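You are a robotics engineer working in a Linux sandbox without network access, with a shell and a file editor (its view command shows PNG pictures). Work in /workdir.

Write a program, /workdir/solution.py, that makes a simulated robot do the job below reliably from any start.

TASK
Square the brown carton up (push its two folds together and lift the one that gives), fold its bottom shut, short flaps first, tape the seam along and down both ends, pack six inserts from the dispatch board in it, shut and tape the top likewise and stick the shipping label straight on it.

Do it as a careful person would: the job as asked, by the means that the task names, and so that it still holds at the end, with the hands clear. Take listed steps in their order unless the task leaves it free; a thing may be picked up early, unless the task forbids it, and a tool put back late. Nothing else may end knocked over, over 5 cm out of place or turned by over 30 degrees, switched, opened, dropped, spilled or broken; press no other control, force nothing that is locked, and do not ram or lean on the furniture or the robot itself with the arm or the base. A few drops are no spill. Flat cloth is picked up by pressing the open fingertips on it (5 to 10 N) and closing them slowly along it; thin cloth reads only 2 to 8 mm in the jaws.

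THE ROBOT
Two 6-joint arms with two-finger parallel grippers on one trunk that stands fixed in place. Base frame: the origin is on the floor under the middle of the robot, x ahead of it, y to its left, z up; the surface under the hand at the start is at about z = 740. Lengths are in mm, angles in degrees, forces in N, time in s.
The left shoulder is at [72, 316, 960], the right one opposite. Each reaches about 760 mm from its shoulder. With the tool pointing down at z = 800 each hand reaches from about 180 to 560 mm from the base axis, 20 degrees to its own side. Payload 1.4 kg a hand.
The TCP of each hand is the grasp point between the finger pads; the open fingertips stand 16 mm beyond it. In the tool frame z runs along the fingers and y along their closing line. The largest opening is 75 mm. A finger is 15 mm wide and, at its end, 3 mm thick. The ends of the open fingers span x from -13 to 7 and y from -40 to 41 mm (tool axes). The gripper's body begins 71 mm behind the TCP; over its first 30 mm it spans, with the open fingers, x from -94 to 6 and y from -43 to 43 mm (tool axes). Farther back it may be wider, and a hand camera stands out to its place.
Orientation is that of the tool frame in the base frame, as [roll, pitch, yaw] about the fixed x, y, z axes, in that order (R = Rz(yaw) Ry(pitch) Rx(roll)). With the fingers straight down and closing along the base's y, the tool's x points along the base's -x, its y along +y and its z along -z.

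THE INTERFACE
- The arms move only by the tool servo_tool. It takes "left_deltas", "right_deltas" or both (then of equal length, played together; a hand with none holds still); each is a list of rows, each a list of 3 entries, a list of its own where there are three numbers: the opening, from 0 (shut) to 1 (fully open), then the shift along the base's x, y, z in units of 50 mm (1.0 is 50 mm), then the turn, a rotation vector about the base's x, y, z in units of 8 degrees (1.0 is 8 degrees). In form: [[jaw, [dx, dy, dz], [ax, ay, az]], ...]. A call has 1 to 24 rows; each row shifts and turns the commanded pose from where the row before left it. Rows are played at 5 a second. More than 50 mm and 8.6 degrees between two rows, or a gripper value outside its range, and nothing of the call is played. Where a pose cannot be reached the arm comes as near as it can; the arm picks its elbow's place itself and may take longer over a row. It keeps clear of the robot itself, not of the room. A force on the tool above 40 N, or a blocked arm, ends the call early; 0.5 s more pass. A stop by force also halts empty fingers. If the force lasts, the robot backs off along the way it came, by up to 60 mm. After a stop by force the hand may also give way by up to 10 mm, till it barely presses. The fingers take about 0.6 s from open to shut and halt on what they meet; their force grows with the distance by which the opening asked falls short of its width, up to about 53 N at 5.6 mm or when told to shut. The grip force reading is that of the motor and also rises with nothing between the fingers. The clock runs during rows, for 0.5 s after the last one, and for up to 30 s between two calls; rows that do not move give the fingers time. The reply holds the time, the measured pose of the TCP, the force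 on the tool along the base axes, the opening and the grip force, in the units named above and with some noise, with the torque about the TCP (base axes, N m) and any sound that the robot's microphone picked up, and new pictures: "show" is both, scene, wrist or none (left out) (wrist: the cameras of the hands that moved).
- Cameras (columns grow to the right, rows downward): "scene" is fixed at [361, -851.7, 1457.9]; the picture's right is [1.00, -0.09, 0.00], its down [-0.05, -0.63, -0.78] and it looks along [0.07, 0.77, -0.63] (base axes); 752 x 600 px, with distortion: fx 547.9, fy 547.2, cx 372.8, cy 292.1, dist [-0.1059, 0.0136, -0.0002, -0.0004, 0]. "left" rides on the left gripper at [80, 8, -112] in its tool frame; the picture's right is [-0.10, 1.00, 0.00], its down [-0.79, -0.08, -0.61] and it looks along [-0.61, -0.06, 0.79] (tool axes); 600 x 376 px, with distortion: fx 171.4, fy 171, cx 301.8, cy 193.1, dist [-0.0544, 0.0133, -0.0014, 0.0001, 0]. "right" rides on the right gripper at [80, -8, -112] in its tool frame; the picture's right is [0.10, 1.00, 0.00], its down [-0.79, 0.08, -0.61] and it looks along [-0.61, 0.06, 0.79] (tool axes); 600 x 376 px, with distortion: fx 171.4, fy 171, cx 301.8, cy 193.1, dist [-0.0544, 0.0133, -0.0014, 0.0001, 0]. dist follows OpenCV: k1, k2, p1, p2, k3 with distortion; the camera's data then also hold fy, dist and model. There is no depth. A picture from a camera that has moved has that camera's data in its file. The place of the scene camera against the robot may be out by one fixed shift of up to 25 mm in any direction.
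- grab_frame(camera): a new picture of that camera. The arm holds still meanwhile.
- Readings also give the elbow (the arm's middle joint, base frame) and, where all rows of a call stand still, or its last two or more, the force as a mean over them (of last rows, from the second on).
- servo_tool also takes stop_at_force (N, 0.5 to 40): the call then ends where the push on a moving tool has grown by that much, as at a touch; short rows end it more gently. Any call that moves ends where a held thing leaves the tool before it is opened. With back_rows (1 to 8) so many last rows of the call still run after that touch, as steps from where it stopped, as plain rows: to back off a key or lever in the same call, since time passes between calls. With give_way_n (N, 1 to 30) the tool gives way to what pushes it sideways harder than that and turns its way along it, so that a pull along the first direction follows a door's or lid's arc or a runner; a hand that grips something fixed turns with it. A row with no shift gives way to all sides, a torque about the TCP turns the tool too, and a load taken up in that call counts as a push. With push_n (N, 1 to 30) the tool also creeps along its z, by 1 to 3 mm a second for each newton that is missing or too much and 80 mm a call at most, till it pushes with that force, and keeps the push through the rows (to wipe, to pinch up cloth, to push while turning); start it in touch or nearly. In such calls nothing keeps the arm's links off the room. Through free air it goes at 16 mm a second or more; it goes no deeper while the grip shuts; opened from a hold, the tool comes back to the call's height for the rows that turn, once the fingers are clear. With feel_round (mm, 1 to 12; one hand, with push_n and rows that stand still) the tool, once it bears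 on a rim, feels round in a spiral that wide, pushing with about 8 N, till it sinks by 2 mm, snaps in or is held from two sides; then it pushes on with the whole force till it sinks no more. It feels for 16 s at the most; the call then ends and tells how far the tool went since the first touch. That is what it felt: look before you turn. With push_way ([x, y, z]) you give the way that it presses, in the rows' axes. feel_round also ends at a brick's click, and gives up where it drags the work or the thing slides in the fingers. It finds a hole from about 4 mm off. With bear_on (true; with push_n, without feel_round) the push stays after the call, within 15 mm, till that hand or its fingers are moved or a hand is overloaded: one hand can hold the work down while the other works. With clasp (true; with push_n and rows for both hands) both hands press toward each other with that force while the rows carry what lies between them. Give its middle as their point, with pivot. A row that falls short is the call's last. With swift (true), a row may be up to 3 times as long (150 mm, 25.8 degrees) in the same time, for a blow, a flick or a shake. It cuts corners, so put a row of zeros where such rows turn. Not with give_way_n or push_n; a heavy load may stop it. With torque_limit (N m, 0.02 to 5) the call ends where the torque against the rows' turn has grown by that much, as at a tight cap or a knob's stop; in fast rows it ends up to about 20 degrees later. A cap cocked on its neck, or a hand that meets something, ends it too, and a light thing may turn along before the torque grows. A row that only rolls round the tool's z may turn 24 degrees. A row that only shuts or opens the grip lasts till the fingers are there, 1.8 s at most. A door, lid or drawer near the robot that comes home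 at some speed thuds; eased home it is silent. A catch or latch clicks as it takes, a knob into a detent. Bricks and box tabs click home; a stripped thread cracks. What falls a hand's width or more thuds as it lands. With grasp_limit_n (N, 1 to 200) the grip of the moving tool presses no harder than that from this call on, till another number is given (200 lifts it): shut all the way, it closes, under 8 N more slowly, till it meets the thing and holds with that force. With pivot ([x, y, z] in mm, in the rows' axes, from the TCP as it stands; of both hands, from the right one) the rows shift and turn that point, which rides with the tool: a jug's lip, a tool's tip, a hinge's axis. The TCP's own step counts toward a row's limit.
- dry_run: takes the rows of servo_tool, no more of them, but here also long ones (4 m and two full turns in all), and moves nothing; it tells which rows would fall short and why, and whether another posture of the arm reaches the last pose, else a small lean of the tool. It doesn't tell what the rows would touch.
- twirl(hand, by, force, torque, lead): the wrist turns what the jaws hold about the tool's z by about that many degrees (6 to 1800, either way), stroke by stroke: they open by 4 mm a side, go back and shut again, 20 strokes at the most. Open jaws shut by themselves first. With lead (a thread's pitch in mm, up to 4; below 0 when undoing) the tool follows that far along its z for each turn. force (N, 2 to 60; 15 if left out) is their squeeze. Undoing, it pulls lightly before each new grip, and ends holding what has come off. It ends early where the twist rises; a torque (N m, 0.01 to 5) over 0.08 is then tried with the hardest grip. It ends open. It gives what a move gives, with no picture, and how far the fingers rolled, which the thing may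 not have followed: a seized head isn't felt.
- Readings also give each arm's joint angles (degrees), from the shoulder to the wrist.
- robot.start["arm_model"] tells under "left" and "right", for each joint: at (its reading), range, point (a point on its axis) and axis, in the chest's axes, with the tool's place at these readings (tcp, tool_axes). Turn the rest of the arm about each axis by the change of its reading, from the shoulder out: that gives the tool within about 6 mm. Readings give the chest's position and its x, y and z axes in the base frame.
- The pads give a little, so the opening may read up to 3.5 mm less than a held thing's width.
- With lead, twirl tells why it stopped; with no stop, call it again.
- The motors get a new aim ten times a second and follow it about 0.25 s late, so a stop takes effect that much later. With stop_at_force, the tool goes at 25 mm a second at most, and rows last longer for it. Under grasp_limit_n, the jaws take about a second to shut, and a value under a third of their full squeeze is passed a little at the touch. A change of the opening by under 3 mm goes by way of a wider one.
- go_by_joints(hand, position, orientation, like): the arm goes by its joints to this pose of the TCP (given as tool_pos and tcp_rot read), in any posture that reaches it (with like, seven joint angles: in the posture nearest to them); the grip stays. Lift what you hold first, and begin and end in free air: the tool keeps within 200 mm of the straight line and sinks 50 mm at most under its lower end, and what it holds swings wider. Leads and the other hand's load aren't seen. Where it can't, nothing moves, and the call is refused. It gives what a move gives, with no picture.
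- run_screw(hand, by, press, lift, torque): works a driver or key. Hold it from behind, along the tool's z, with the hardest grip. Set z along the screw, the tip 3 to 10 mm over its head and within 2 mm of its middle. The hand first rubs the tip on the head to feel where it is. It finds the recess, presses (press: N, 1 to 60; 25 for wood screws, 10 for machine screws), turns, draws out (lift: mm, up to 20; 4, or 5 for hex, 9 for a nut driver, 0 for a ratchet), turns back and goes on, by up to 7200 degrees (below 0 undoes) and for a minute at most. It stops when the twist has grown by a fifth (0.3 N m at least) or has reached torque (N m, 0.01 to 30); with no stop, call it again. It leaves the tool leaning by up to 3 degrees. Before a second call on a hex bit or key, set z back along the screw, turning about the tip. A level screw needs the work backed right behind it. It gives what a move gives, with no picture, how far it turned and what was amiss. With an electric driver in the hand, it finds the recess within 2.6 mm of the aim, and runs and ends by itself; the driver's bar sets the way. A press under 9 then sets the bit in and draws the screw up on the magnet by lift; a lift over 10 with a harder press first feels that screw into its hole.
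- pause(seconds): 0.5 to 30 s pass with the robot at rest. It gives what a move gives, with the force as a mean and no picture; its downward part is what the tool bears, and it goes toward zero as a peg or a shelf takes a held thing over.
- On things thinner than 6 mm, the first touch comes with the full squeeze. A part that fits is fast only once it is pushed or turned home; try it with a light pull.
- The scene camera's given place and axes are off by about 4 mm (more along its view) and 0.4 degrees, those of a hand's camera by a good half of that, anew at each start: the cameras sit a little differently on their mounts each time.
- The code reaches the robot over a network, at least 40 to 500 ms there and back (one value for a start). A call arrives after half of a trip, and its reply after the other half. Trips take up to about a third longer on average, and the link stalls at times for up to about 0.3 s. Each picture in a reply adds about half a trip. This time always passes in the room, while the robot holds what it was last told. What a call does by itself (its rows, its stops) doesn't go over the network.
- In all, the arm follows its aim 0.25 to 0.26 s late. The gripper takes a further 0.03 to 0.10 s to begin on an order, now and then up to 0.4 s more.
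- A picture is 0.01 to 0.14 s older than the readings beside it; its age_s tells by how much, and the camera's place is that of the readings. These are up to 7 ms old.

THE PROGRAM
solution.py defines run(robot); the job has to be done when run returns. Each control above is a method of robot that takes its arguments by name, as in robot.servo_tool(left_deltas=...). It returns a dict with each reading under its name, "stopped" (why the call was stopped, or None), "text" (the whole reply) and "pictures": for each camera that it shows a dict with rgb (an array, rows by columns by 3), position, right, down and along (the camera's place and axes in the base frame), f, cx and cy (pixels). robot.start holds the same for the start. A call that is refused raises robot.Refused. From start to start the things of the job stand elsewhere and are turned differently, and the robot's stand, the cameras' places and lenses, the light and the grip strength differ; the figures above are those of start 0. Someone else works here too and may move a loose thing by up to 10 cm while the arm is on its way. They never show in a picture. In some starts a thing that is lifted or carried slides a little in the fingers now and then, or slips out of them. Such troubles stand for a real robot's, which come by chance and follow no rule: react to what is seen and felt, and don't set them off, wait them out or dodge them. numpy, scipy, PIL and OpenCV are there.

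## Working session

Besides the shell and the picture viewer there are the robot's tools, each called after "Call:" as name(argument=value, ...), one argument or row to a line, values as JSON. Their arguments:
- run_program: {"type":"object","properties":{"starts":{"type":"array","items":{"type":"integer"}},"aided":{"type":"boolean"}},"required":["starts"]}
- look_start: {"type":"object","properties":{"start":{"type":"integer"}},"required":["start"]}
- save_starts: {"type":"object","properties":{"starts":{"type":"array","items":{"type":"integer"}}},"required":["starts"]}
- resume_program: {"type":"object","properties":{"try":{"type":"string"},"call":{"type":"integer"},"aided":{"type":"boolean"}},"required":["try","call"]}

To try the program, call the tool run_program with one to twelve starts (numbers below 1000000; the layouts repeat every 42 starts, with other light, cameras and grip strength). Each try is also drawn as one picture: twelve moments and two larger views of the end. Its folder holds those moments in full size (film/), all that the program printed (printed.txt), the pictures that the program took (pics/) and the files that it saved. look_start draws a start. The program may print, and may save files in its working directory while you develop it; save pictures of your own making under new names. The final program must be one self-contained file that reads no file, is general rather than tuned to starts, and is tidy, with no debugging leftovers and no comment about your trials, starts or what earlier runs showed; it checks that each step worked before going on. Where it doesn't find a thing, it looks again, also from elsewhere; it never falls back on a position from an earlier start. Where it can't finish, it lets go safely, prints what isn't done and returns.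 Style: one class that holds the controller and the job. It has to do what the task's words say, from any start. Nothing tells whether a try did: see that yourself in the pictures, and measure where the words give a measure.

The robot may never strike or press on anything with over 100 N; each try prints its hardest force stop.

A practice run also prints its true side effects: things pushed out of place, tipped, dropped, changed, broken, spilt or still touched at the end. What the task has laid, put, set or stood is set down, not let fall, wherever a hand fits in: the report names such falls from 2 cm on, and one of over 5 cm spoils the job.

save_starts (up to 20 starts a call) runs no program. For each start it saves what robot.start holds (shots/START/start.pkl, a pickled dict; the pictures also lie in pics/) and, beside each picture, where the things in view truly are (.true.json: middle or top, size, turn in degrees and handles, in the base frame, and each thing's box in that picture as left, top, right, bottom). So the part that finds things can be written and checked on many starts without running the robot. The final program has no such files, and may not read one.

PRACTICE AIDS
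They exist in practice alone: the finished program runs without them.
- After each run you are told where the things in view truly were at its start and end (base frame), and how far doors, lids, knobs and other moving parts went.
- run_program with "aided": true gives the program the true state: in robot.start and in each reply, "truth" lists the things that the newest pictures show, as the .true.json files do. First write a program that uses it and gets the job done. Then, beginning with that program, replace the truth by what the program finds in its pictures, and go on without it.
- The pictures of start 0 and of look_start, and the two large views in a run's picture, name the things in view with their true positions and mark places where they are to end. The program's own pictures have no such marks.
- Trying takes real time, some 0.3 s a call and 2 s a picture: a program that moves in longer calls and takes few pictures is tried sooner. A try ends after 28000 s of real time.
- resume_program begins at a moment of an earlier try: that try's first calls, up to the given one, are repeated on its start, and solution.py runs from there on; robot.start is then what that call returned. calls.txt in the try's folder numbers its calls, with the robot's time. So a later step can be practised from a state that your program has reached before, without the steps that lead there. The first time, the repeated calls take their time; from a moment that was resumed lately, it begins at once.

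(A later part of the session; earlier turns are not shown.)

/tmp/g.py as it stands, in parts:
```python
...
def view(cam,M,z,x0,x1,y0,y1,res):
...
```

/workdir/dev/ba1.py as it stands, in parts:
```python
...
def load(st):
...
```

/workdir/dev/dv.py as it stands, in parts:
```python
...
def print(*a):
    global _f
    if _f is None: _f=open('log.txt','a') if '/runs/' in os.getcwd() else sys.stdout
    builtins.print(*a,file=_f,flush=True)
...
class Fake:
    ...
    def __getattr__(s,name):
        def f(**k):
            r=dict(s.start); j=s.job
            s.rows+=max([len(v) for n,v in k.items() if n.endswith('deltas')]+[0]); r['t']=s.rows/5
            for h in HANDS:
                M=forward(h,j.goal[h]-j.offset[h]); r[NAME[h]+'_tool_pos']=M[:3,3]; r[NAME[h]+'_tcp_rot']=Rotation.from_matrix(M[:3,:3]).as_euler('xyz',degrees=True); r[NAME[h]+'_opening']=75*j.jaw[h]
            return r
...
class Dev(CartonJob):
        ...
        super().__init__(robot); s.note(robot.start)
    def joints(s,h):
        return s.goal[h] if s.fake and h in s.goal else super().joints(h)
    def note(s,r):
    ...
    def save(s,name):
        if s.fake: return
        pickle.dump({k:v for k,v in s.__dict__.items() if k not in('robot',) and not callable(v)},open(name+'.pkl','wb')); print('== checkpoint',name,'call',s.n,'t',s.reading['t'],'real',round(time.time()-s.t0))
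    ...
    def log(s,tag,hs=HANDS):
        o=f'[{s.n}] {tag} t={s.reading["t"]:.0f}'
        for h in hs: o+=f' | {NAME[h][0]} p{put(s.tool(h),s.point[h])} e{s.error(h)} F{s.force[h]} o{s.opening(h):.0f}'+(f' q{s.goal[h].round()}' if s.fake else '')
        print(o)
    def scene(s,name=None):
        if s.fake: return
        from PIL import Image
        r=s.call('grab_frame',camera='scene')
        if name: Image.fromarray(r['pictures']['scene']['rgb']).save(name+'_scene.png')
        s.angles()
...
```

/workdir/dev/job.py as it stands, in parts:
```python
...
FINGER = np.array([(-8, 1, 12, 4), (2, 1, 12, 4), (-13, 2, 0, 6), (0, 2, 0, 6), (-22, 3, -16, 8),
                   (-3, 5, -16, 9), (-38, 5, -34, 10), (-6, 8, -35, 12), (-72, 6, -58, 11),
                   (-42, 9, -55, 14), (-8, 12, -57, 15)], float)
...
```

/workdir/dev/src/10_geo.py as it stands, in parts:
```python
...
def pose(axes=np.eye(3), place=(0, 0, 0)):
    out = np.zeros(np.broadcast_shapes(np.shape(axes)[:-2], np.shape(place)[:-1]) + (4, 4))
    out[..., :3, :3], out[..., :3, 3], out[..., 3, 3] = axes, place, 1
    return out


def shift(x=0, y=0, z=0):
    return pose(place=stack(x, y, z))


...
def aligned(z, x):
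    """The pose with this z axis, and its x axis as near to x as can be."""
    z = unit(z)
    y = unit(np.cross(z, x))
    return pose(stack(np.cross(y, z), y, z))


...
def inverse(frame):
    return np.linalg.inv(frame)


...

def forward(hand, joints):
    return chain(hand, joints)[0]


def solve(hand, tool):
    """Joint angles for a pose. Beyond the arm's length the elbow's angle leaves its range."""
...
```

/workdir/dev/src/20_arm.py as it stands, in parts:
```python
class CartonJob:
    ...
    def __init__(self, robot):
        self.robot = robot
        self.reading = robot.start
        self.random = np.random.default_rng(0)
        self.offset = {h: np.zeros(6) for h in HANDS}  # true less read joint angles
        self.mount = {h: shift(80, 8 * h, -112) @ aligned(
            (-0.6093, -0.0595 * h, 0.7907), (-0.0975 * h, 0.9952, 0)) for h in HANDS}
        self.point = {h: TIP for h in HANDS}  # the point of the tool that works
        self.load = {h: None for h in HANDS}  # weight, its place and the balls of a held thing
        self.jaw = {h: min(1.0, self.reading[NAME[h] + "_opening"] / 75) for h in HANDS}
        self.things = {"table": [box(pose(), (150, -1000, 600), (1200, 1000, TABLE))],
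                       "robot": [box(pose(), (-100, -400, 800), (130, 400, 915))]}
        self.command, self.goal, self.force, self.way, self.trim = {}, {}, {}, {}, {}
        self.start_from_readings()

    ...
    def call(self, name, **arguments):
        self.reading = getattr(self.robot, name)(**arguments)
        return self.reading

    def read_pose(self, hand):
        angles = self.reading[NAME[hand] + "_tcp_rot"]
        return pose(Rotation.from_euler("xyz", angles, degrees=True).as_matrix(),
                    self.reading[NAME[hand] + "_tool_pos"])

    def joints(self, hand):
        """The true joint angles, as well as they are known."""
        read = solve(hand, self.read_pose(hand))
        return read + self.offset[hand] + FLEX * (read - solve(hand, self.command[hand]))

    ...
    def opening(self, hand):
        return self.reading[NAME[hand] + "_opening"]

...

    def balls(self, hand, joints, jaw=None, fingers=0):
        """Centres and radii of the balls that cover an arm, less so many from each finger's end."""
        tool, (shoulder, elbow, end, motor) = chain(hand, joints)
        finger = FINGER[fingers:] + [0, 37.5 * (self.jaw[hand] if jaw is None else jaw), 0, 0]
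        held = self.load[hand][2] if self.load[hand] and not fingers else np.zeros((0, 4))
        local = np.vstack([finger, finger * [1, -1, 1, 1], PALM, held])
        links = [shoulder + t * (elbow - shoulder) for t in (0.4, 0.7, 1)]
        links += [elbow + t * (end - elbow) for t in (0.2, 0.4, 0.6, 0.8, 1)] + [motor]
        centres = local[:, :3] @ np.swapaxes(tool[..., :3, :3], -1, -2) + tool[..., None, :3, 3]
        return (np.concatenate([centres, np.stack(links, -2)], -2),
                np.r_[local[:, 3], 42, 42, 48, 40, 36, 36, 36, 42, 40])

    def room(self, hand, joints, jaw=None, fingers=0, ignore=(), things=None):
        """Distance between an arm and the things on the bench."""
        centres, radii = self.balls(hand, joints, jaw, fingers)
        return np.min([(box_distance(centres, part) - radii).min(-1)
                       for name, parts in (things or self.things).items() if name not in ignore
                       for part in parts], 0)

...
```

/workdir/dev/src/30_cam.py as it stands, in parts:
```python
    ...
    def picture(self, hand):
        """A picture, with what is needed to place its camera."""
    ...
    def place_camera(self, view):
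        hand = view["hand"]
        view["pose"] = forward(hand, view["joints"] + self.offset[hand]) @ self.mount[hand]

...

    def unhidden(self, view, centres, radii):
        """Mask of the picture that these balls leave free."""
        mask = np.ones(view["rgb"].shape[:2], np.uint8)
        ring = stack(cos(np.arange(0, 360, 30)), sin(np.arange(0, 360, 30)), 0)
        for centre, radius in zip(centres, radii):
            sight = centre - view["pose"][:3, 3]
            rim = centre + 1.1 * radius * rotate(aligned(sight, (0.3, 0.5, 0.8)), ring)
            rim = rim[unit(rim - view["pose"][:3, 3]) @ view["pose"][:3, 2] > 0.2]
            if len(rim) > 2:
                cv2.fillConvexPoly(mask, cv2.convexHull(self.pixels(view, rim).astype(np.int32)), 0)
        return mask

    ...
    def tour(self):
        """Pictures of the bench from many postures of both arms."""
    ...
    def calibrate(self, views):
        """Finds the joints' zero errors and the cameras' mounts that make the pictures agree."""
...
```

Call:
run_program(
  starts=[0,2,13,19,38,6],
  aided=true,
)

```text
start 0: the program crashed; ended at 13 s after 4 calls; force stops 0; side effects: none; picture: runs/033_start0/film.png
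truly, at the start (base frame, mm): brown carton middle [429.0, 29.0, 742.0], turned -92.0 degrees; insert middle [388.0, 241.0, 765.0], turned 134.0 degrees; brown carton inside top [384.0, 30.0, 828.0], turned -92.0 degrees; insert middle [330.0, 299.0, 765.0], turned 136.0 degrees; insert middle [474.0, 443.0, 765.0], turned 133.0 degrees; insert middle [460.0, 313.0, 765.0], turned 135.0 degrees; insert middle [402.0, 371.0, 765.0], turned 137.0 degrees; insert middle [532.0, 386.0, 765.0], turned 136.0 degrees; shipping label middle [485.0, -489.0, 823.0], turned -86.0 degrees; brown carton front bottom flap middle [335.0, 32.0, 742.0], turned to 0.0 degrees (shut 90.0, open 0.0); brown carton left bottom flap middle [340.0, 67.0, 749.0], turned to 0.0 degrees (shut 90.0, open 0.0); brown carton back bottom flap middle [330.0, -138.0, 752.0], turned to 0.0 degrees (shut 90.0, open 0.0); brown carton right bottom flap middle [333.0, -173.0, 745.0], turned to -0.0 degrees (shut 90.0, open 0.0); brown carton left wall middle [430.0, 64.0, 749.0], turned to 2.0 degrees (shut 90.0, open 0.0); brown carton back wall middle [424.0, -141.0, 752.0], turned to 178.0 degrees (shut 90.0, open 0.0); brown carton right wall middle [423.0, -176.0, 745.0], turned to 2.0 degrees (shut 90.0, open 0.0)
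truly, at the end (base frame, mm): insert middle [388.0, 241.0, 765.0], turned 134.0 degrees; brown carton inside top [384.0, 30.0, 828.0], turned -92.0 degrees; insert middle [330.0, 299.0, 765.0], turned 136.0 degrees; insert middle [474.0, 443.0, 765.0], turned 133.0 degrees; insert middle [460.0, 313.0, 765.0], turned 135.0 degrees; insert middle [402.0, 371.0, 765.0], turned 137.0 degrees; insert middle [532.0, 386.0, 765.0], turned 136.0 degrees; shipping label middle [485.0, -489.0, 823.0], turned -86.0 degrees; dispatch board middle [434.0, 345.0, 744.0], turned 135.0 degrees; taping board middle [435.0, -423.0, 744.0], turned -86.0 degrees; blue tape gun middle [433.0, -353.0, 777.0], turned 6.0 degrees; label feeder middle [511.0, -487.0, 785.0], turned -86.0 degrees; brown carton left bottom flap middle [340.0, 67.0, 749.0], turned to 0.0 degrees (shut 90.0, open 0.0); brown carton left wall middle [430.0, 64.0, 749.0], turned to 2.0 degrees (shut 90.0, open 0.0); brown carton front bottom flap middle [335.0, 32.0, 742.0], turned to 0.0 degrees (shut 90.0, open 0.0); brown carton left top flap middle [520.0, 62.0, 749.0], turned to 0.0 degrees (shut 90.0, open 0.0)
truly, parts that move: brown carton front bottom flap turns from 90 (shut) to 0 (open) degrees: 0 at the start, 0 to 0 on the way, 0 at the end; brown carton left bottom flap turns from 90 (shut) to 0 (open) degrees: 0 at the start, 0 to 0 on the way, 0 at the end; brown carton back bottom flap turns from 90 (shut) to 0 (open) degrees: 0 at the start, 0 to 0 on the way, 0 at the end; brown carton right bottom flap turns from 90 (shut) to 0 (open) degrees: -0 at the start, -0 to -0 on the way, -0 at the end; brown carton left wall turns from 90 (shut) to 0 (open) degrees: 2 at the start, 2 to 2 on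 the way, 2 at the end; brown carton back wall turns from 90 (shut) to 0 (open) degrees: 178 at the start, 178 to 178 on the way, 178 at the end; brown carton right wall turns from 90 (shut) to 0 (open) degrees: 2 at the start, 2 to 2 on the way, 2 at the end; brown carton left top flap turns from 90 (shut) to 0 (open) degrees: 0 at the start, 0 to 0 on the way, 0 at the end
Traceback (most recent call last):
  File "solution.py", line 9, in run
    c.views=c.tour(); c.save('toured')
            ~~~~~~^^
  File "/workdir/dev/job.py", line 524, in tour
    views.append(self.picture(hand))
                 ~~~~~~~~~~~~^^^^^^
  File "/workdir/dev/dv.py", line 42, in picture
    v=super().picture(h); v['truth']=s.reading.get('truth'); v['n']=s.n; return v
  File "/workdir/dev/job.py", line 435, in picture
    view.update(hand=hand, joints=self.joints(hand) - self.offset[hand], jaw=self.opening(hand) / 75,
                                  ~~~~~~~~~~~^^^^^^
  File "/workdir/dev/dv.py", line 29, in joints
    return s.goal[h] if s.fake and h in s.goal else super().joints(h)
                                                    ~~~~~~~~~~~~~~^^^
  File "/workdir/dev/job.py", line 221, in joints
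    read = solve(hand, self.read_pose(hand))
                       ~~~~~~~~~~~~~~^^^^^^
  File "/workdir/dev/job.py", line 215, in read_pose
    angles = self.reading[NAME[hand] + "_tcp_rot"]
             ~~~~~~~~~~~~^^^^^^^^^^^^^^^^^^^^^^^^^
KeyError: 'left_tcp_rot'

start 2: the program crashed; ended at 13 s after 4 calls; force stops 0; side effects: none; picture: runs/033_start2/film.png
truly, at the start (base frame, mm): brown carton middle [338.0, -74.0, 742.0], turned -91.0 degrees; insert middle [539.0, 170.0, 765.0], turned 21.0 degrees; brown carton inside top [294.0, -73.0, 828.0], turned -91.0 degrees; insert middle [464.0, 137.0, 765.0], turned 24.0 degrees; insert middle [424.0, 231.0, 765.0], turned 23.0 degrees; insert middle [383.0, 324.0, 765.0], turned 22.0 degrees; insert middle [499.0, 263.0, 765.0], turned 25.0 degrees; insert middle [458.0, 357.0, 765.0], turned 24.0 degrees; shipping label middle [443.0, -582.0, 823.0], turned -91.0 degrees; brown carton left bottom flap middle [249.0, -37.0, 749.0], turned to 0.0 degrees (shut 90.0, open 0.0); brown carton front bottom flap middle [245.0, -72.0, 742.0], turned to 0.0 degrees (shut 90.0, open 0.0); brown carton left wall middle [339.0, -39.0, 749.0], turned to 2.0 degrees (shut 90.0, open 0.0); dispatch board middle [463.0, 243.0, 744.0], turned 23.0 degrees; brown carton left top flap middle [429.0, -41.0, 749.0], turned to 0.0 degrees (shut 90.0, open 0.0); brown carton front top flap middle [432.0, -76.0, 742.0], turned to 0.0 degrees (shut 90.0, open 0.0); brown carton back bottom flap middle [241.0, -242.0, 752.0], turned to 0.0 degrees (shut 90.0, open 0.0)
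truly, at the end (base frame, mm): insert middle [539.0, 170.0, 765.0], turned 21.0 degrees; brown carton inside top [294.0, -73.0, 828.0], turned -91.0 degrees; insert middle [464.0, 137.0, 765.0], turned 24.0 degrees; insert middle [424.0, 231.0, 765.0], turned 23.0 degrees; insert middle [383.0, 324.0, 765.0], turned 22.0 degrees; insert middle [499.0, 263.0, 765.0], turned 25.0 degrees; insert middle [458.0, 357.0, 765.0], turned 24.0 degrees; shipping label middle [443.0, -582.0, 823.0], turned -91.0 degrees; dispatch board middle [463.0, 243.0, 744.0], turned 23.0 degrees; blue tape gun middle [404.0, -443.0, 777.0], turned 1.0 degrees; taping board middle [399.0, -511.0, 744.0], turned -91.0 degrees; label feeder middle [469.0, -583.0, 785.0], turned -91.0 degrees; brown carton back wall middle [335.0, -244.0, 752.0], turned to 178.0 degrees (shut 90.0, open 0.0); brown carton right top flap middle [424.0, -281.0, 745.0], turned to -0.0 degrees (shut 90.0, open 0.0); brown carton back bottom flap middle [241.0, -242.0, 752.0], turned to 0.0 degrees (shut 90.0, open 0.0); brown carton back top flap middle [429.0, -246.0, 752.0], turned to 0.0 degrees (shut 90.0, open 0.0)
truly, parts that move: brown carton left bottom flap turns from 90 (shut) to 0 (open) degrees: 0 at the start, 0 to 0 on the way, 0 at the end; brown carton front bottom flap turns from 90 (shut) to 0 (open) degrees: 0 at the start, 0 to 0 on the way, 0 at the end; brown carton left wall turns from 90 (shut) to 0 (open) degrees: 2 at the start, 2 to 2 on the way, 2 at the end; brown carton left top flap turns from 90 (shut) to 0 (open) degrees: 0 at the start, 0 to 0 on the way, 0 at the end; brown carton front top flap turns from 90 (shut) to 0 (open) degrees: 0 at the start, 0 to 0 on the way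, 0 at the end; brown carton back bottom flap turns from 90 (shut) to 0 (open) degrees: 0 at the start, 0 to 0 on the way, 0 at the end; brown carton right wall turns from 90 (shut) to 0 (open) degrees: 2 at the start, 2 to 2 on the way, 2 at the end; brown carton right bottom flap turns from 90 (shut) to 0 (open) degrees: -0 at the start, -0 to -0 on the way, -0 at the end
Traceback (most recent call last):
  File "solution.py", line 9, in run
    c.views=c.tour(); c.save('toured')
            ~~~~~~^^
  File "/workdir/dev/job.py", line 524, in tour
    views.append(self.picture(hand))
                 ~~~~~~~~~~~~^^^^^^
  File "/workdir/dev/dv.py", line 42, in picture
    v=super().picture(h); v['truth']=s.reading.get('truth'); v['n']=s.n; return v
  File "/workdir/dev/job.py", line 435, in picture
    view.update(hand=hand, joints=self.joints(hand) - self.offset[hand], jaw=self.opening(hand) / 75,
                                  ~~~~~~~~~~~^^^^^^
  File "/workdir/dev/dv.py", line 29, in joints
    return s.goal[h] if s.fake and h in s.goal else super().joints(h)
                                                    ~~~~~~~~~~~~~~^^^
  File "/workdir/dev/job.py", line 221, in joints
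    read = solve(hand, self.read_pose(hand))
                       ~~~~~~~~~~~~~~^^^^^^
  File "/workdir/dev/job.py", line 215, in read_pose
    angles = self.reading[NAME[hand] + "_tcp_rot"]
             ~~~~~~~~~~~~^^^^^^^^^^^^^^^^^^^^^^^^^
KeyError: 'left_tcp_rot'

start 13: the program crashed; ended at 14 s after 4 calls; force stops 0; side effects: none; picture: runs/033_start13/film.png
truly, at the start (base frame, mm): brown carton middle [521.0, 140.0, 742.0], turned -93.0 degrees; insert middle [501.0, 423.0, 765.0], turned -86.0 degrees; brown carton inside top [476.0, 142.0, 828.0], turned -93.0 degrees; insert middle [399.0, 416.0, 765.0], turned -85.0 degrees; insert middle [608.0, 348.0, 765.0], turned -85.0 degrees; insert middle [506.0, 341.0, 765.0], turned -84.0 degrees; insert middle [405.0, 335.0, 765.0], turned -88.0 degrees; insert middle [603.0, 430.0, 765.0], turned -87.0 degrees; shipping label middle [524.0, -375.0, 823.0], turned -89.0 degrees; brown carton back bottom flap middle [420.0, -26.0, 752.0], turned to 0.0 degrees (shut 90.0, open 0.0); brown carton left bottom flap middle [432.0, 179.0, 749.0], turned to 0.0 degrees (shut 90.0, open 0.0); brown carton front bottom flap middle [427.0, 144.0, 742.0], turned to 0.0 degrees (shut 90.0, open 0.0); dispatch board middle [500.0, 382.0, 744.0], turned -86.0 degrees; brown carton back wall middle [513.0, -30.0, 752.0], turned to 178.0 degrees (shut 90.0, open 0.0); brown carton left wall middle [522.0, 175.0, 749.0], turned to 2.0 degrees (shut 90.0, open 0.0); blue tape gun middle [479.0, -237.0, 777.0], turned 3.0 degrees
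truly, at the end (base frame, mm): brown carton middle [521.0, 140.0, 742.0], turned -93.0 degrees; insert middle [501.0, 423.0, 765.0], turned -86.0 degrees; brown carton inside top [476.0, 142.0, 828.0], turned -93.0 degrees; insert middle [399.0, 416.0, 765.0], turned -85.0 degrees; insert middle [608.0, 348.0, 765.0], turned -85.0 degrees; insert middle [506.0, 341.0, 765.0], turned -84.0 degrees; insert middle [405.0, 335.0, 765.0], turned -88.0 degrees; insert middle [603.0, 430.0, 765.0], turned -87.0 degrees; shipping label middle [524.0, -375.0, 823.0], turned -89.0 degrees; dispatch board middle [500.0, 382.0, 744.0], turned -86.0 degrees; brown carton left bottom flap middle [432.0, 179.0, 749.0], turned to 0.0 degrees (shut 90.0, open 0.0); brown carton front bottom flap middle [427.0, 144.0, 742.0], turned to 0.0 degrees (shut 90.0, open 0.0); brown carton left wall middle [522.0, 175.0, 749.0], turned to 2.0 degrees (shut 90.0, open 0.0); label feeder middle [550.0, -375.0, 785.0], turned -89.0 degrees; taping board middle [477.0, -306.0, 744.0], turned -89.0 degrees; brown carton left top flap middle [612.0, 171.0, 749.0], turned to 0.0 degrees (shut 90.0, open 0.0)
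truly, parts that move: brown carton back bottom flap turns from 90 (shut) to 0 (open) degrees: 0 at the start, 0 to 0 on the way, 0 at the end; brown carton left bottom flap turns from 90 (shut) to 0 (open) degrees: 0 at the start, 0 to 0 on the way, 0 at the end; brown carton front bottom flap turns from 90 (shut) to 0 (open) degrees: 0 at the start, 0 to 0 on the way, 0 at the end; brown carton back wall turns from 90 (shut) to 0 (open) degrees: 178 at the start, 178 to 178 on the way, 178 at the end; brown carton left wall turns from 90 (shut) to 0 (open) degrees: 2 at the start, 2 to 2 on the way, 2 at the end; brown carton left top flap turns from 90 (shut) to 0 (open) degrees: 0 at the start, 0 to 0 on the way, 0 at the end
Traceback (most recent call last):
  File "solution.py", line 9, in run
    c.views=c.tour(); c.save('toured')
            ~~~~~~^^
  File "/workdir/dev/job.py", line 524, in tour
    views.append(self.picture(hand))
                 ~~~~~~~~~~~~^^^^^^
  File "/workdir/dev/dv.py", line 42, in picture
    v=super().picture(h); v['truth']=s.reading.get('truth'); v['n']=s.n; return v
  File "/workdir/dev/job.py", line 435, in picture
    view.update(hand=hand, joints=self.joints(hand) - self.offset[hand], jaw=self.opening(hand) / 75,
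                                  ~~~~~~~~~~~^^^^^^
  File "/workdir/dev/dv.py", line 29, in joints
    return s.goal[h] if s.fake and h in s.goal else super().joints(h)
                                                    ~~~~~~~~~~~~~~^^^
  File "/workdir/dev/job.py", line 221, in joints
    read = solve(hand, self.read_pose(hand))
                       ~~~~~~~~~~~~~~^^^^^^
  File "/workdir/dev/job.py", line 215, in read_pose
    angles = self.reading[NAME[hand] + "_tcp_rot"]
             ~~~~~~~~~~~~^^^^^^^^^^^^^^^^^^^^^^^^^
KeyError: 'left_tcp_rot'

start 19: the program crashed; ended at 14 s after 4 calls; force stops 0; side effects: none; picture: runs/033_start19/film.png
truly, at the start (base frame, mm): brown carton middle [485.0, -54.0, 742.0], turned -66.0 degrees; insert middle [519.0, 279.0, 765.0], turned 79.0 degrees; brown carton inside top [444.0, -72.0, 828.0], turned -66.0 degrees; insert middle [402.0, 221.0, 765.0], turned 76.0 degrees; insert middle [601.0, 176.0, 765.0], turned 78.0 degrees; insert middle [619.0, 256.0, 765.0], turned 75.0 degrees; insert middle [501.0, 199.0, 765.0], turned 77.0 degrees; insert middle [420.0, 301.0, 765.0], turned 78.0 degrees; shipping label middle [578.0, -588.0, 823.0], turned -92.0 degrees; brown carton left bottom flap middle [388.0, -58.0, 749.0], turned to 0.0 degrees (shut 90.0, open 0.0); brown carton front bottom flap middle [399.0, -92.0, 742.0], turned to 0.0 degrees (shut 90.0, open 0.0); brown carton left wall middle [471.0, -22.0, 749.0], turned to 2.0 degrees (shut 90.0, open 0.0); brown carton back bottom flap middle [468.0, -247.0, 752.0], turned to 0.0 degrees (shut 90.0, open 0.0); brown carton left top flap middle [553.0, 14.0, 749.0], turned to 0.0 degrees (shut 90.0, open 0.0); brown carton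 front top flap middle [571.0, -16.0, 742.0], turned to 0.0 degrees (shut 90.0, open 0.0); brown carton back wall middle [553.0, -209.0, 752.0], turned to 178.0 degrees (shut 90.0, open 0.0)
truly, at the end (base frame, mm): brown carton middle [485.0, -54.0, 742.0], turned -66.0 degrees; insert middle [519.0, 279.0, 765.0], turned 79.0 degrees; brown carton inside top [444.0, -72.0, 828.0], turned -66.0 degrees; insert middle [402.0, 221.0, 765.0], turned 76.0 degrees; insert middle [601.0, 176.0, 765.0], turned 78.0 degrees; insert middle [619.0, 256.0, 765.0], turned 75.0 degrees; insert middle [501.0, 199.0, 765.0], turned 77.0 degrees; insert middle [420.0, 301.0, 765.0], turned 78.0 degrees; shipping label middle [578.0, -588.0, 823.0], turned -92.0 degrees; dispatch board middle [514.0, 238.0, 744.0], turned 77.0 degrees; blue tape gun middle [541.0, -447.0, 777.0], turned 0.0 degrees; taping board middle [535.0, -516.0, 744.0], turned -92.0 degrees; brown carton right bottom flap middle [485.0, -278.0, 745.0], turned to -0.0 degrees (shut 90.0, open 0.0); brown carton back bottom flap middle [468.0, -247.0, 752.0], turned to 0.0 degrees (shut 90.0, open 0.0); label feeder middle [604.0, -589.0, 785.0], turned -92.0 degrees; brown carton left top flap middle [553.0, 14.0, 749.0], turned to 0.0 degrees (shut 90.0, open 0.0)
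truly, parts that move: brown carton left bottom flap turns from 90 (shut) to 0 (open) degrees: 0 at the start, 0 to 0 on the way, 0 at the end; brown carton front bottom flap turns from 90 (shut) to 0 (open) degrees: 0 at the start, 0 to 0 on the way, 0 at the end; brown carton left wall turns from 90 (shut) to 0 (open) degrees: 2 at the start, 2 to 2 on the way, 2 at the end; brown carton back bottom flap turns from 90 (shut) to 0 (open) degrees: 0 at the start, 0 to 0 on the way, 0 at the end; brown carton left top flap turns from 90 (shut) to 0 (open) degrees: 0 at the start, 0 to 0 on the way, 0 at the end; brown carton front top flap turns from 90 (shut) to 0 (open) degrees: 0 at the start, 0 to 0 on the way, 0 at the end; brown carton back wall turns from 90 (shut) to 0 (open) degrees: 178 at the start, 178 to 178 on the way, 178 at the end; brown carton right bottom flap turns from 90 (shut) to 0 (open) degrees: -0 at the start, -0 to -0 on the way, -0 at the end
Traceback (most recent call last):
  File "solution.py", line 9, in run
    c.views=c.tour(); c.save('toured')
            ~~~~~~^^
  File "/workdir/dev/job.py", line 524, in tour
    views.append(self.picture(hand))
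                 ~~~~~~~~~~~~^^^^^^
  File "/workdir/dev/dv.py", line 42, in picture
    v=super().picture(h); v['truth']=s.reading.get('truth'); v['n']=s.n; return v
  File "/workdir/dev/job.py", line 435, in picture
    view.update(hand=hand, joints=self.joints(hand) - self.offset[hand], jaw=self.opening(hand) / 75,
                                  ~~~~~~~~~~~^^^^^^
  File "/workdir/dev/dv.py", line 29, in joints
    return s.goal[h] if s.fake and h in s.goal else super().joints(h)
                                                    ~~~~~~~~~~~~~~^^^
  File "/workdir/dev/job.py", line 221, in joints
    read = solve(hand, self.read_pose(hand))
                       ~~~~~~~~~~~~~~^^^^^^
  File "/workdir/dev/job.py", line 215, in read_pose
    angles = self.reading[NAME[hand] + "_tcp_rot"]
             ~~~~~~~~~~~~^^^^^^^^^^^^^^^^^^^^^^^^^
KeyError: 'left_tcp_rot'

start 38: the program crashed; ended at 14 s after 4 calls; force stops 0; side effects: none; picture: runs/033_start38/film.png
truly, at the start (base frame, mm): brown carton middle [385.0, -69.0, 742.0], turned -76.0 degrees; insert middle [487.0, 152.0, 765.0], turned -94.0 degrees; brown carton inside top [342.0, -80.0, 828.0], turned -76.0 degrees; insert middle [290.0, 250.0, 765.0], turned -94.0 degrees; insert middle [494.0, 234.0, 765.0], turned -96.0 degrees; insert middle [284.0, 169.0, 765.0], turned -97.0 degrees; insert middle [385.0, 160.0, 765.0], turned -93.0 degrees; insert middle [392.0, 242.0, 765.0], turned -95.0 degrees; shipping label middle [387.0, -583.0, 823.0], turned -86.0 degrees; brown carton left bottom flap middle [289.0, -57.0, 749.0], turned to 0.0 degrees (shut 90.0, open 0.0); brown carton front bottom flap middle [294.0, -92.0, 742.0], turned to 0.0 degrees (shut 90.0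, open 0.0); dispatch board middle [385.0, 201.0, 744.0], turned -95.0 degrees; brown carton left wall middle [376.0, -35.0, 749.0], turned to 2.0 degrees (shut 90.0, open 0.0); brown carton left top flap middle [463.0, -12.0, 749.0], turned to 0.0 degrees (shut 90.0, open 0.0); brown carton back bottom flap middle [337.0, -257.0, 752.0], turned to 0.0 degrees (shut 90.0, open 0.0); brown carton front top flap middle [476.0, -46.0, 742.0], turned to 0.0 degrees (shut 90.0, open 0.0)
truly, at the end (base frame, mm): brown carton middle [385.0, -69.0, 742.0], turned -76.0 degrees; insert middle [487.0, 152.0, 765.0], turned -94.0 degrees; brown carton inside top [342.0, -80.0, 828.0], turned -76.0 degrees; insert middle [290.0, 250.0, 765.0], turned -94.0 degrees; insert middle [494.0, 234.0, 765.0], turned -96.0 degrees; insert middle [284.0, 169.0, 765.0], turned -97.0 degrees; insert middle [385.0, 160.0, 765.0], turned -93.0 degrees; insert middle [392.0, 242.0, 765.0], turned -95.0 degrees; shipping label middle [387.0, -583.0, 823.0], turned -86.0 degrees; blue tape gun middle [336.0, -448.0, 777.0], turned 6.0 degrees; dispatch board middle [385.0, 201.0, 744.0], turned -95.0 degrees; taping board middle [337.0, -517.0, 744.0], turned -86.0 degrees; label feeder middle [413.0, -581.0, 785.0], turned -86.0 degrees; brown carton right bottom flap middle [349.0, -290.0, 745.0], turned to -0.0 degrees (shut 90.0, open 0.0); brown carton back bottom flap middle [337.0, -257.0, 752.0], turned to 0.0 degrees (shut 90.0, open 0.0); brown carton back wall middle [427.0, -233.0, 752.0], turned to 178.0 degrees (shut 90.0, open 0.0)
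truly, parts that move: brown carton left bottom flap turns from 90 (shut) to 0 (open) degrees: 0 at the start, 0 to 0 on the way, 0 at the end; brown carton front bottom flap turns from 90 (shut) to 0 (open) degrees: 0 at the start, 0 to 0 on the way, 0 at the end; brown carton left wall turns from 90 (shut) to 0 (open) degrees: 2 at the start, 2 to 2 on the way, 2 at the end; brown carton left top flap turns from 90 (shut) to 0 (open) degrees: 0 at the start, 0 to 0 on the way, 0 at the end; brown carton back bottom flap turns from 90 (shut) to 0 (open) degrees: 0 at the start, 0 to 0 on the way, 0 at the end; brown carton front top flap turns from 90 (shut) to 0 (open) degrees: 0 at the start, 0 to 0 on the way, 0 at the end; brown carton right bottom flap turns from 90 (shut) to 0 (open) degrees: -0 at the start, -0 to -0 on the way, -0 at the end; brown carton back wall turns from 90 (shut) to 0 (open) degrees: 178 at the start, 178 to 178 on the way, 178 at the end
Traceback (most recent call last):
  File "solution.py", line 9, in run
    c.views=c.tour(); c.save('toured')
            ~~~~~~^^
  File "/workdir/dev/job.py", line 524, in tour
    views.append(self.picture(hand))
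                 ~~~~~~~~~~~~^^^^^^
  File "/workdir/dev/dv.py", line 42, in picture
    v=super().picture(h); v['truth']=s.reading.get('truth'); v['n']=s.n; return v
  File "/workdir/dev/job.py", line 435, in picture
    view.update(hand=hand, joints=self.joints(hand) - self.offset[hand], jaw=self.opening(hand) / 75,
                                  ~~~~~~~~~~~^^^^^^
  File "/workdir/dev/dv.py", line 29, in joints
    return s.goal[h] if s.fake and h in s.goal else super().joints(h)
                                                    ~~~~~~~~~~~~~~^^^
  File "/workdir/dev/job.py", line 221, in joints
    read = solve(hand, self.read_pose(hand))
                       ~~~~~~~~~~~~~~^^^^^^
  File "/workdir/dev/job.py", line 215, in read_pose
    angles = self.reading[NAME[hand] + "_tcp_rot"]
             ~~~~~~~~~~~~^^^^^^^^^^^^^^^^^^^^^^^^^
KeyError: 'left_tcp_rot'

start 6: the program crashed; ended at 12 s after 4 calls; force stops 0; side effects: none; picture: runs/033_start6/film.png
truly, at the start (base frame, mm): insert middle [524.0, 230.0, 765.0], turned 83.0 degrees; brown carton inside top [489.0, 3.0, 828.0], turned -122.0 degrees; insert middle [635.0, 299.0, 765.0], turned 81.0 degrees; insert middle [534.0, 311.0, 765.0], turned 85.0 degrees; insert middle [423.0, 241.0, 765.0], turned 82.0 degrees; insert middle [626.0, 218.0, 765.0], turned 84.0 degrees; insert middle [432.0, 323.0, 765.0], turned 84.0 degrees; shipping label middle [578.0, -540.0, 823.0], turned -85.0 degrees; brown carton back bottom flap middle [358.0, -116.0, 752.0], turned to 0.0 degrees (shut 90.0, open 0.0); brown carton right bottom flap middle [343.0, -148.0, 745.0], turned to -0.0 degrees (shut 90.0, open 0.0); brown carton back wall middle [438.0, -166.0, 752.0], turned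 to 178.0 degrees (shut 90.0, open 0.0); brown carton right wall middle [420.0, -196.0, 745.0], turned to 2.0 degrees (shut 90.0, open 0.0); brown carton front bottom flap middle [447.0, 28.0, 742.0], turned to 0.0 degrees (shut 90.0, open 0.0); brown carton left bottom flap middle [469.0, 56.0, 749.0], turned to 0.0 degrees (shut 90.0, open 0.0); brown carton back top flap middle [518.0, -215.0, 752.0], turned to 0.0 degrees (shut 90.0, open 0.0); brown carton right top flap middle [496.0, -243.0, 745.0], turned to -0.0 degrees (shut 90.0, open 0.0)
truly, at the end (base frame, mm): insert middle [524.0, 230.0, 765.0], turned 83.0 degrees; brown carton inside top [489.0, 3.0, 828.0], turned -122.0 degrees; insert middle [635.0, 299.0, 765.0], turned 81.0 degrees; insert middle [534.0, 311.0, 765.0], turned 85.0 degrees; insert middle [423.0, 241.0, 765.0], turned 82.0 degrees; insert middle [626.0, 218.0, 765.0], turned 84.0 degrees; insert middle [432.0, 323.0, 765.0], turned 84.0 degrees; shipping label middle [578.0, -540.0, 823.0], turned -85.0 degrees; dispatch board middle [533.0, 270.0, 744.0], turned 83.0 degrees; blue tape gun middle [524.0, -405.0, 777.0], turned 7.0 degrees; taping board middle [527.0, -474.0, 744.0], turned -85.0 degrees; brown carton left bottom flap middle [469.0, 56.0, 749.0], turned to 0.0 degrees (shut 90.0, open 0.0); label feeder middle [604.0, -537.0, 785.0], turned -85.0 degrees; brown carton front bottom flap middle [447.0, 28.0, 742.0], turned to 0.0 degrees (shut 90.0, open 0.0); brown carton right top flap middle [496.0, -243.0, 745.0], turned to -0.0 degrees (shut 90.0, open 0.0); brown carton right wall middle [420.0, -196.0, 745.0], turned to 2.0 degrees (shut 90.0, open 0.0)
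truly, parts that move: brown carton back bottom flap turns from 90 (shut) to 0 (open) degrees: 0 at the start, 0 to 0 on the way, 0 at the end; brown carton right bottom flap turns from 90 (shut) to 0 (open) degrees: -0 at the start, -0 to -0 on the way, -0 at the end; brown carton back wall turns from 90 (shut) to 0 (open) degrees: 178 at the start, 178 to 178 on the way, 178 at the end; brown carton right wall turns from 90 (shut) to 0 (open) degrees: 2 at the start, 2 to 2 on the way, 2 at the end; brown carton front bottom flap turns from 90 (shut) to 0 (open) degrees: 0 at the start, 0 to 0 on the way, 0 at the end; brown carton left bottom flap turns from 90 (shut) to 0 (open) degrees: 0 at the start, 0 to 0 on the way, 0 at the end; brown carton back top flap turns from 90 (shut) to 0 (open) degrees: 0 at the start, 0 to 0 on the way, 0 at the end; brown carton right top flap turns from 90 (shut) to 0 (open) degrees: -0 at the start, -0 to -0 on the way, -0 at the end
Traceback (most recent call last):
  File "solution.py", line 9, in run
    c.views=c.tour(); c.save('toured')
            ~~~~~~^^
  File "/workdir/dev/job.py", line 524, in tour
    views.append(self.picture(hand))
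                 ~~~~~~~~~~~~^^^^^^
  File "/workdir/dev/dv.py", line 42, in picture
    v=super().picture(h); v['truth']=s.reading.get('truth'); v['n']=s.n; return v
  File "/workdir/dev/job.py", line 435, in picture
    view.update(hand=hand, joints=self.joints(hand) - self.offset[hand], jaw=self.opening(hand) / 75,
                                  ~~~~~~~~~~~^^^^^^
  File "/workdir/dev/dv.py", line 29, in joints
    return s.goal[h] if s.fake and h in s.goal else super().joints(h)
                                                    ~~~~~~~~~~~~~~^^^
  File "/workdir/dev/job.py", line 221, in joints
    read = solve(hand, self.read_pose(hand))
                       ~~~~~~~~~~~~~~^^^^^^
  File "/workdir/dev/job.py", line 215, in read_pose
    angles = self.reading[NAME[hand] + "_tcp_rot"]
             ~~~~~~~~~~~~^^^^^^^^^^^^^^^^^^^^^^^^^
KeyError: 'left_tcp_rot'
```

```bash
cd /workdir/runs; cat 033_start0/log.txt | cut -c1-200; for d in 033*; do tail -4 $d/log.txt | cut -c1-200; done
```

```text
-1 [-35. -15. 115.  45.  90.   0.] err [-0.1  0.5 -0.6 -0.2 -0.8 -0.1] 4.3 4.1
1 [-35. -15. 115.  45.  90.   0.] err [ 0.2 -0.3  0.1 -0.3  0.4  0.2] 2.0 7.0
1 [ -11.  -19.  141.   29.   79. -104.] err [ 0.2 -0.2  0.2 -0.3  0.3 -0.2] 1.1 12.9
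-1 [-35. -15. 115.  45.  90.   0.] err [-0.1  0.5 -0.6 -0.2 -0.8 -0.1] 4.3 4.1
1 [-35. -15. 115.  45.  90.   0.] err [ 0.2 -0.3  0.1 -0.3  0.4  0.2] 2.0 7.0
1 [ -11.  -19.  141.   29.   79. -104.] err [ 0.2 -0.2  0.2 -0.3  0.3 -0.2] 1.1 12.9
-1 [-35. -15. 115.  45.  90.   0.] err [-0.   0.4 -0.1 -0.7  0.1  0. ] 3.5 4.4
1 [-35. -15. 115.  45.  90.   0.] err [-0.1  0.1  0.4 -0.7  0.3  0.1] 2.6 7.4
1 [ -11.  -19.  141.   29.   79. -104.] err [ 0.1  0.   0.1 -0.2  0.4 -0.5] 0.9 13.3
-1 [-35. -15. 115.  45.  90.   0.] err [ 0.5 -0.1  0.6 -0.7  0.4  0.2] 2.5 4.0
1 [-35. -15. 115.  45.  90.   0.] err [ 0.2  0.   0.1 -0.4  0.3  0.5] 1.3 7.2
1 [ -11.  -19.  141.   29.   79. -104.] err [-0.1  0.1  0.2 -0.2  0.1 -0.6] 1.2 13.2
-1 [-35. -15. 115.  45.  90.   0.] err [ 0.1  0.2  0.2 -0.6 -1.1  0.1] 4.8 3.8
1 [-35. -15. 115.  45.  90.   0.] err [ 0.1 -0.1  0.1 -0.2 -0.1  0.2] 1.3 7.0
1 [ -11.  -19.  141.   29.   79. -104.] err [-0.  -0.2  0.2 -0.1 -0.1 -0.2] 0.5 12.7
-1 [-35. -15. 115.  45.  90.   0.] err [-0.1 -0.2  0.3 -0.6 -0.  -0. ] 1.7 3.8
1 [-35. -15. 115.  45.  90.   0.] err [-0.4 -0.1  0.1 -0.2  0.3  0.1] 2.9 7.0
1 [ -11.  -19.  141.   29.   79. -104.] err [ 0.2  0.1 -0.3  0.1  0.1 -0.1] 1.9 12.9
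-1 [-35. -15. 115.  45.  90.   0.] err [-0.   0.4  0.4 -0.8 -0.8 -0.1] 4.4 3.6
1 [-35. -15. 115.  45.  90.   0.] err [ 0.2  0.5 -0.5 -0.2  0.5  0.1] 3.4 6.4
1 [ -11.  -19.  141.   29.   79. -104.] err [-0.2  0.2  0.  -0.1  0.3 -0.6] 1.7 12.1
```

```bash
cd /workdir/dev; python3 - <<'E'
import re
def sub(f,a,b):
    s=open(f).read(); assert a in s,(f,a); open(f,'w').write(s.replace(a,b))
sub('src/20_arm.py','''        self.mount = {h: shift(80, 8 * h, -112) @ aligned(
            (-0.6093, -0.0595 * h, 0.7907), (-0.0975 * h, 0.9952, 0)) for h in HANDS}
''','''        self.mount = {h: nominal_mount(h) for h in HANDS}
''')
sub('src/20_arm.py','''        self.reading = getattr(self.robot, name)(**arguments)
        return self.reading
''','''        reply = getattr(self.robot, name)(**arguments)
        self.reading = {**self.reading, **reply}
        return reply
''')
sub('src/20_arm.py','''    def joints(self, hand):
        """The true joint angles, as well as they are known."""
        read = solve(hand, self.read_pose(hand))
''','''    def joints(self, hand, read=None):
        """The true joint angles, as well as they are known."""
        read = solve(hand, self.read_pose(hand) if read is None else read)
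''')
sub('src/30_cam.py','''        view.update(hand=hand, joints=self.joints(hand) - self.offset[hand], jaw=self.opening(hand) / 75,
                    other=self.balls(-hand, self.joints(-hand)))
        self.place_camera(view)
        centres, radii = self.balls(hand, self.joints(hand), view["jaw"])
        own = slice(0, 2 * len(FINGER) + 9)
        view["clear"] = self.unhidden(view, centres[own], radii[own] + 3) & self.unhidden(
            view, view["other"][0], view["other"][1] + 10) & self.unhidden(view, centres[-9:], radii[-9:])
        return view
''','''        camera = pose(place=view["position"]) @ aligned(view["along"], view["right"])
        joints = self.joints(hand, camera @ inverse(nominal_mount(hand)))
        view.update(hand=hand, joints=joints - self.offset[hand])
        self.place_camera(view)
        own = np.column_stack(self.balls(hand, joints, self.opening(hand) / 75, laden=False))
        other = np.column_stack(self.balls(-hand, self.joints(-hand), self.opening(-hand) / 75))
        own = own[np.linalg.norm(own[:, :3] - view["pose"][:3, 3], axis=1) > 72]
        view["clear"] = self.unhidden(view, np.vstack([own + [0, 0, 0, 2], other + [0, 0, 0, 5]]))
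        return view
''')
sub('src/30_cam.py','def unhidden(self, view, centres, radii):','def unhidden(self, view, balls):')
sub('src/30_cam.py','for centre, radius in zip(centres, radii):','for centre, radius in zip(balls[:, :3], balls[:, 3]):')
sub('src/20_arm.py','jaw=None, fingers=0):\n        """Centres','jaw=None, fingers=0, laden=True):\n        """Centres')
sub('src/20_arm.py','if self.load[hand] and not fingers else','if self.load[hand] and laden else')
sub('src/20_arm.py','self.balls(hand, joints, jaw, fingers)','self.balls(hand, joints, jaw, fingers, laden=not fingers)')
sub('src/10_geo.py','def forward(hand','''def nominal_mount(hand):
    return shift(79.6, 8 * hand, -112.3) @ aligned((-0.6093, -0.0595 * hand, 0.7907),
                                                   (-0.0975 * hand, 0.9952, 0))


def forward(hand''')
sub('dv.py','''    def joints(s,h):
        return s.goal[h] if s.fake and h in s.goal else super().joints(h)''','''    def joints(s,h,read=None):
        return s.goal[h] if s.fake and h in s.goal else super().joints(h,read)''')
sub('dv.py',"r=dict(s.start); j=s.job\n","r=dict(s.start); j=s.job\n            if name=='grab_frame': return {k:r[k] for k in('pictures','text','stopped')}\n")
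open('dv.py','a').write('''def guarded(f):
    def run(robot):
        c=Dev(robot)
        try: f(c)
        except Exception:
            print(traceback.format_exc()[-900:]); c.log('died'); c.scene('died'); c.save('died')
    return run
''')
E
cat > ../solution.py <<'E'
import sys; sys.path.insert(0,'/workdir/dev')
from dv import *
@guarded
def run(c):
    c.views=c.tour(); c.save('toured')
    if c.fake: return
    c.calibrate(c.views); print(c.offset); c.scene(); c.save('calibrated')
E
bash fake; python3 - <<'E'
import sys; sys.path.insert(0,'/workdir/dev')
from dv import *
from PIL import Image
c=Dev(Fake(0)); ims=[]
for h in HANDS:
    v=c.picture(h); im=v['rgb'].copy(); im[v['clear']==0,1]//=2; im[v['clear']==0,2]+=80; ims.append(im)
Image.fromarray(np.hstack(ims)).save('/tmp/m.png')
E
```

```text
(no output)
```

Call:
run_program(
  starts=[0],
  aided=true,
)

```text
start 0: the program ran to its end; ended at 131 s after 56 calls; force stops 0; side effects: none; picture: runs/034_start0/film.png
truly, at the start (base frame, mm): brown carton middle [429.0, 29.0, 742.0], turned -92.0 degrees; insert middle [388.0, 241.0, 765.0], turned 134.0 degrees; brown carton inside top [384.0, 30.0, 828.0], turned -92.0 degrees; insert middle [330.0, 299.0, 765.0], turned 136.0 degrees; insert middle [474.0, 443.0, 765.0], turned 133.0 degrees; insert middle [460.0, 313.0, 765.0], turned 135.0 degrees; insert middle [402.0, 371.0, 765.0], turned 137.0 degrees; insert middle [532.0, 386.0, 765.0], turned 136.0 degrees; shipping label middle [485.0, -489.0, 823.0], turned -86.0 degrees; brown carton front bottom flap middle [335.0, 32.0, 742.0], turned to 0.0 degrees (shut 90.0, open 0.0); brown carton left bottom flap middle [340.0, 67.0, 749.0], turned to 0.0 degrees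 (shut 90.0, open 0.0); brown carton back bottom flap middle [330.0, -138.0, 752.0], turned to 0.0 degrees (shut 90.0, open 0.0); brown carton right bottom flap middle [333.0, -173.0, 745.0], turned to -0.0 degrees (shut 90.0, open 0.0); brown carton left wall middle [430.0, 64.0, 749.0], turned to 2.0 degrees (shut 90.0, open 0.0); brown carton back wall middle [424.0, -141.0, 752.0], turned to 178.0 degrees (shut 90.0, open 0.0); brown carton right wall middle [423.0, -176.0, 745.0], turned to 2.0 degrees (shut 90.0, open 0.0)
truly, at the end (base frame, mm): insert middle [388.0, 241.0, 765.0], turned 134.0 degrees; brown carton inside top [384.0, 30.0, 828.0], turned -92.0 degrees; insert middle [330.0, 299.0, 765.0], turned 136.0 degrees; insert middle [474.0, 443.0, 765.0], turned 133.0 degrees; insert middle [460.0, 313.0, 765.0], turned 135.0 degrees; insert middle [402.0, 371.0, 765.0], turned 137.0 degrees; insert middle [532.0, 386.0, 765.0], turned 136.0 degrees; shipping label middle [485.0, -489.0, 823.0], turned -86.0 degrees; taping board middle [435.0, -423.0, 744.0], turned -86.0 degrees; blue tape gun middle [433.0, -353.0, 777.0], turned 6.0 degrees; label feeder middle [511.0, -487.0, 785.0], turned -86.0 degrees; dispatch board middle [434.0, 345.0, 744.0], turned 135.0 degrees; brown carton right bottom flap middle [333.0, -173.0, 745.0], turned to -0.0 degrees (shut 90.0, open 0.0); brown carton right wall middle [423.0, -176.0, 745.0], turned to 2.0 degrees (shut 90.0, open 0.0); brown carton back bottom flap middle [330.0, -138.0, 752.0], turned to 0.0 degrees (shut 90.0, open 0.0); brown carton back wall middle [424.0, -141.0, 752.0], turned to 178.0 degrees (shut 90.0, open 0.0)
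truly, parts that move: brown carton front bottom flap turns from 90 (shut) to 0 (open) degrees: 0 at the start, 0 to 0 on the way, 0 at the end; brown carton left bottom flap turns from 90 (shut) to 0 (open) degrees: 0 at the start, 0 to 0 on the way, 0 at the end; brown carton back bottom flap turns from 90 (shut) to 0 (open) degrees: 0 at the start, 0 to 0 on the way, 0 at the end; brown carton right bottom flap turns from 90 (shut) to 0 (open) degrees: -0 at the start, -0 to -0 on the way, -0 at the end; brown carton left wall turns from 90 (shut) to 0 (open) degrees: 2 at the start, 2 to 2 on the way, 2 at the end; brown carton back wall turns from 90 (shut) to 0 (open) degrees: 178 at the start, 178 to 178 on the way, 178 at the end; brown carton right wall turns from 90 (shut) to 0 (open) degrees: 2 at the start, 2 to 2 on the way, 2 at the end; brown carton left top flap turns from 90 (shut) to 0 (open) degrees: 0 at the start, 0 to 0 on the way, 0 at the end
```

```bash
bash /workdir/dev/lg
```

```text
034_start0/
== checkpoint toured call 55 t 125.3 real 195
{1: array([ 2. ,  0.5, -0.9, -3.8,  0.2,  0. ]), -1: array([-2.5,  0.2,  0.6, -0.8, -2.4, -8. ])}
    backB=0 backW=178 rightB=-0 rightW=2 False [384.0, 30.0, 828.0] [([485.0, -489.0, 823.0], -86.0, 0), ([433.0, -353.0, 777.0], 6.0, 0)]
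== checkpoint calibrated call 56 t 125.3 real 206
```

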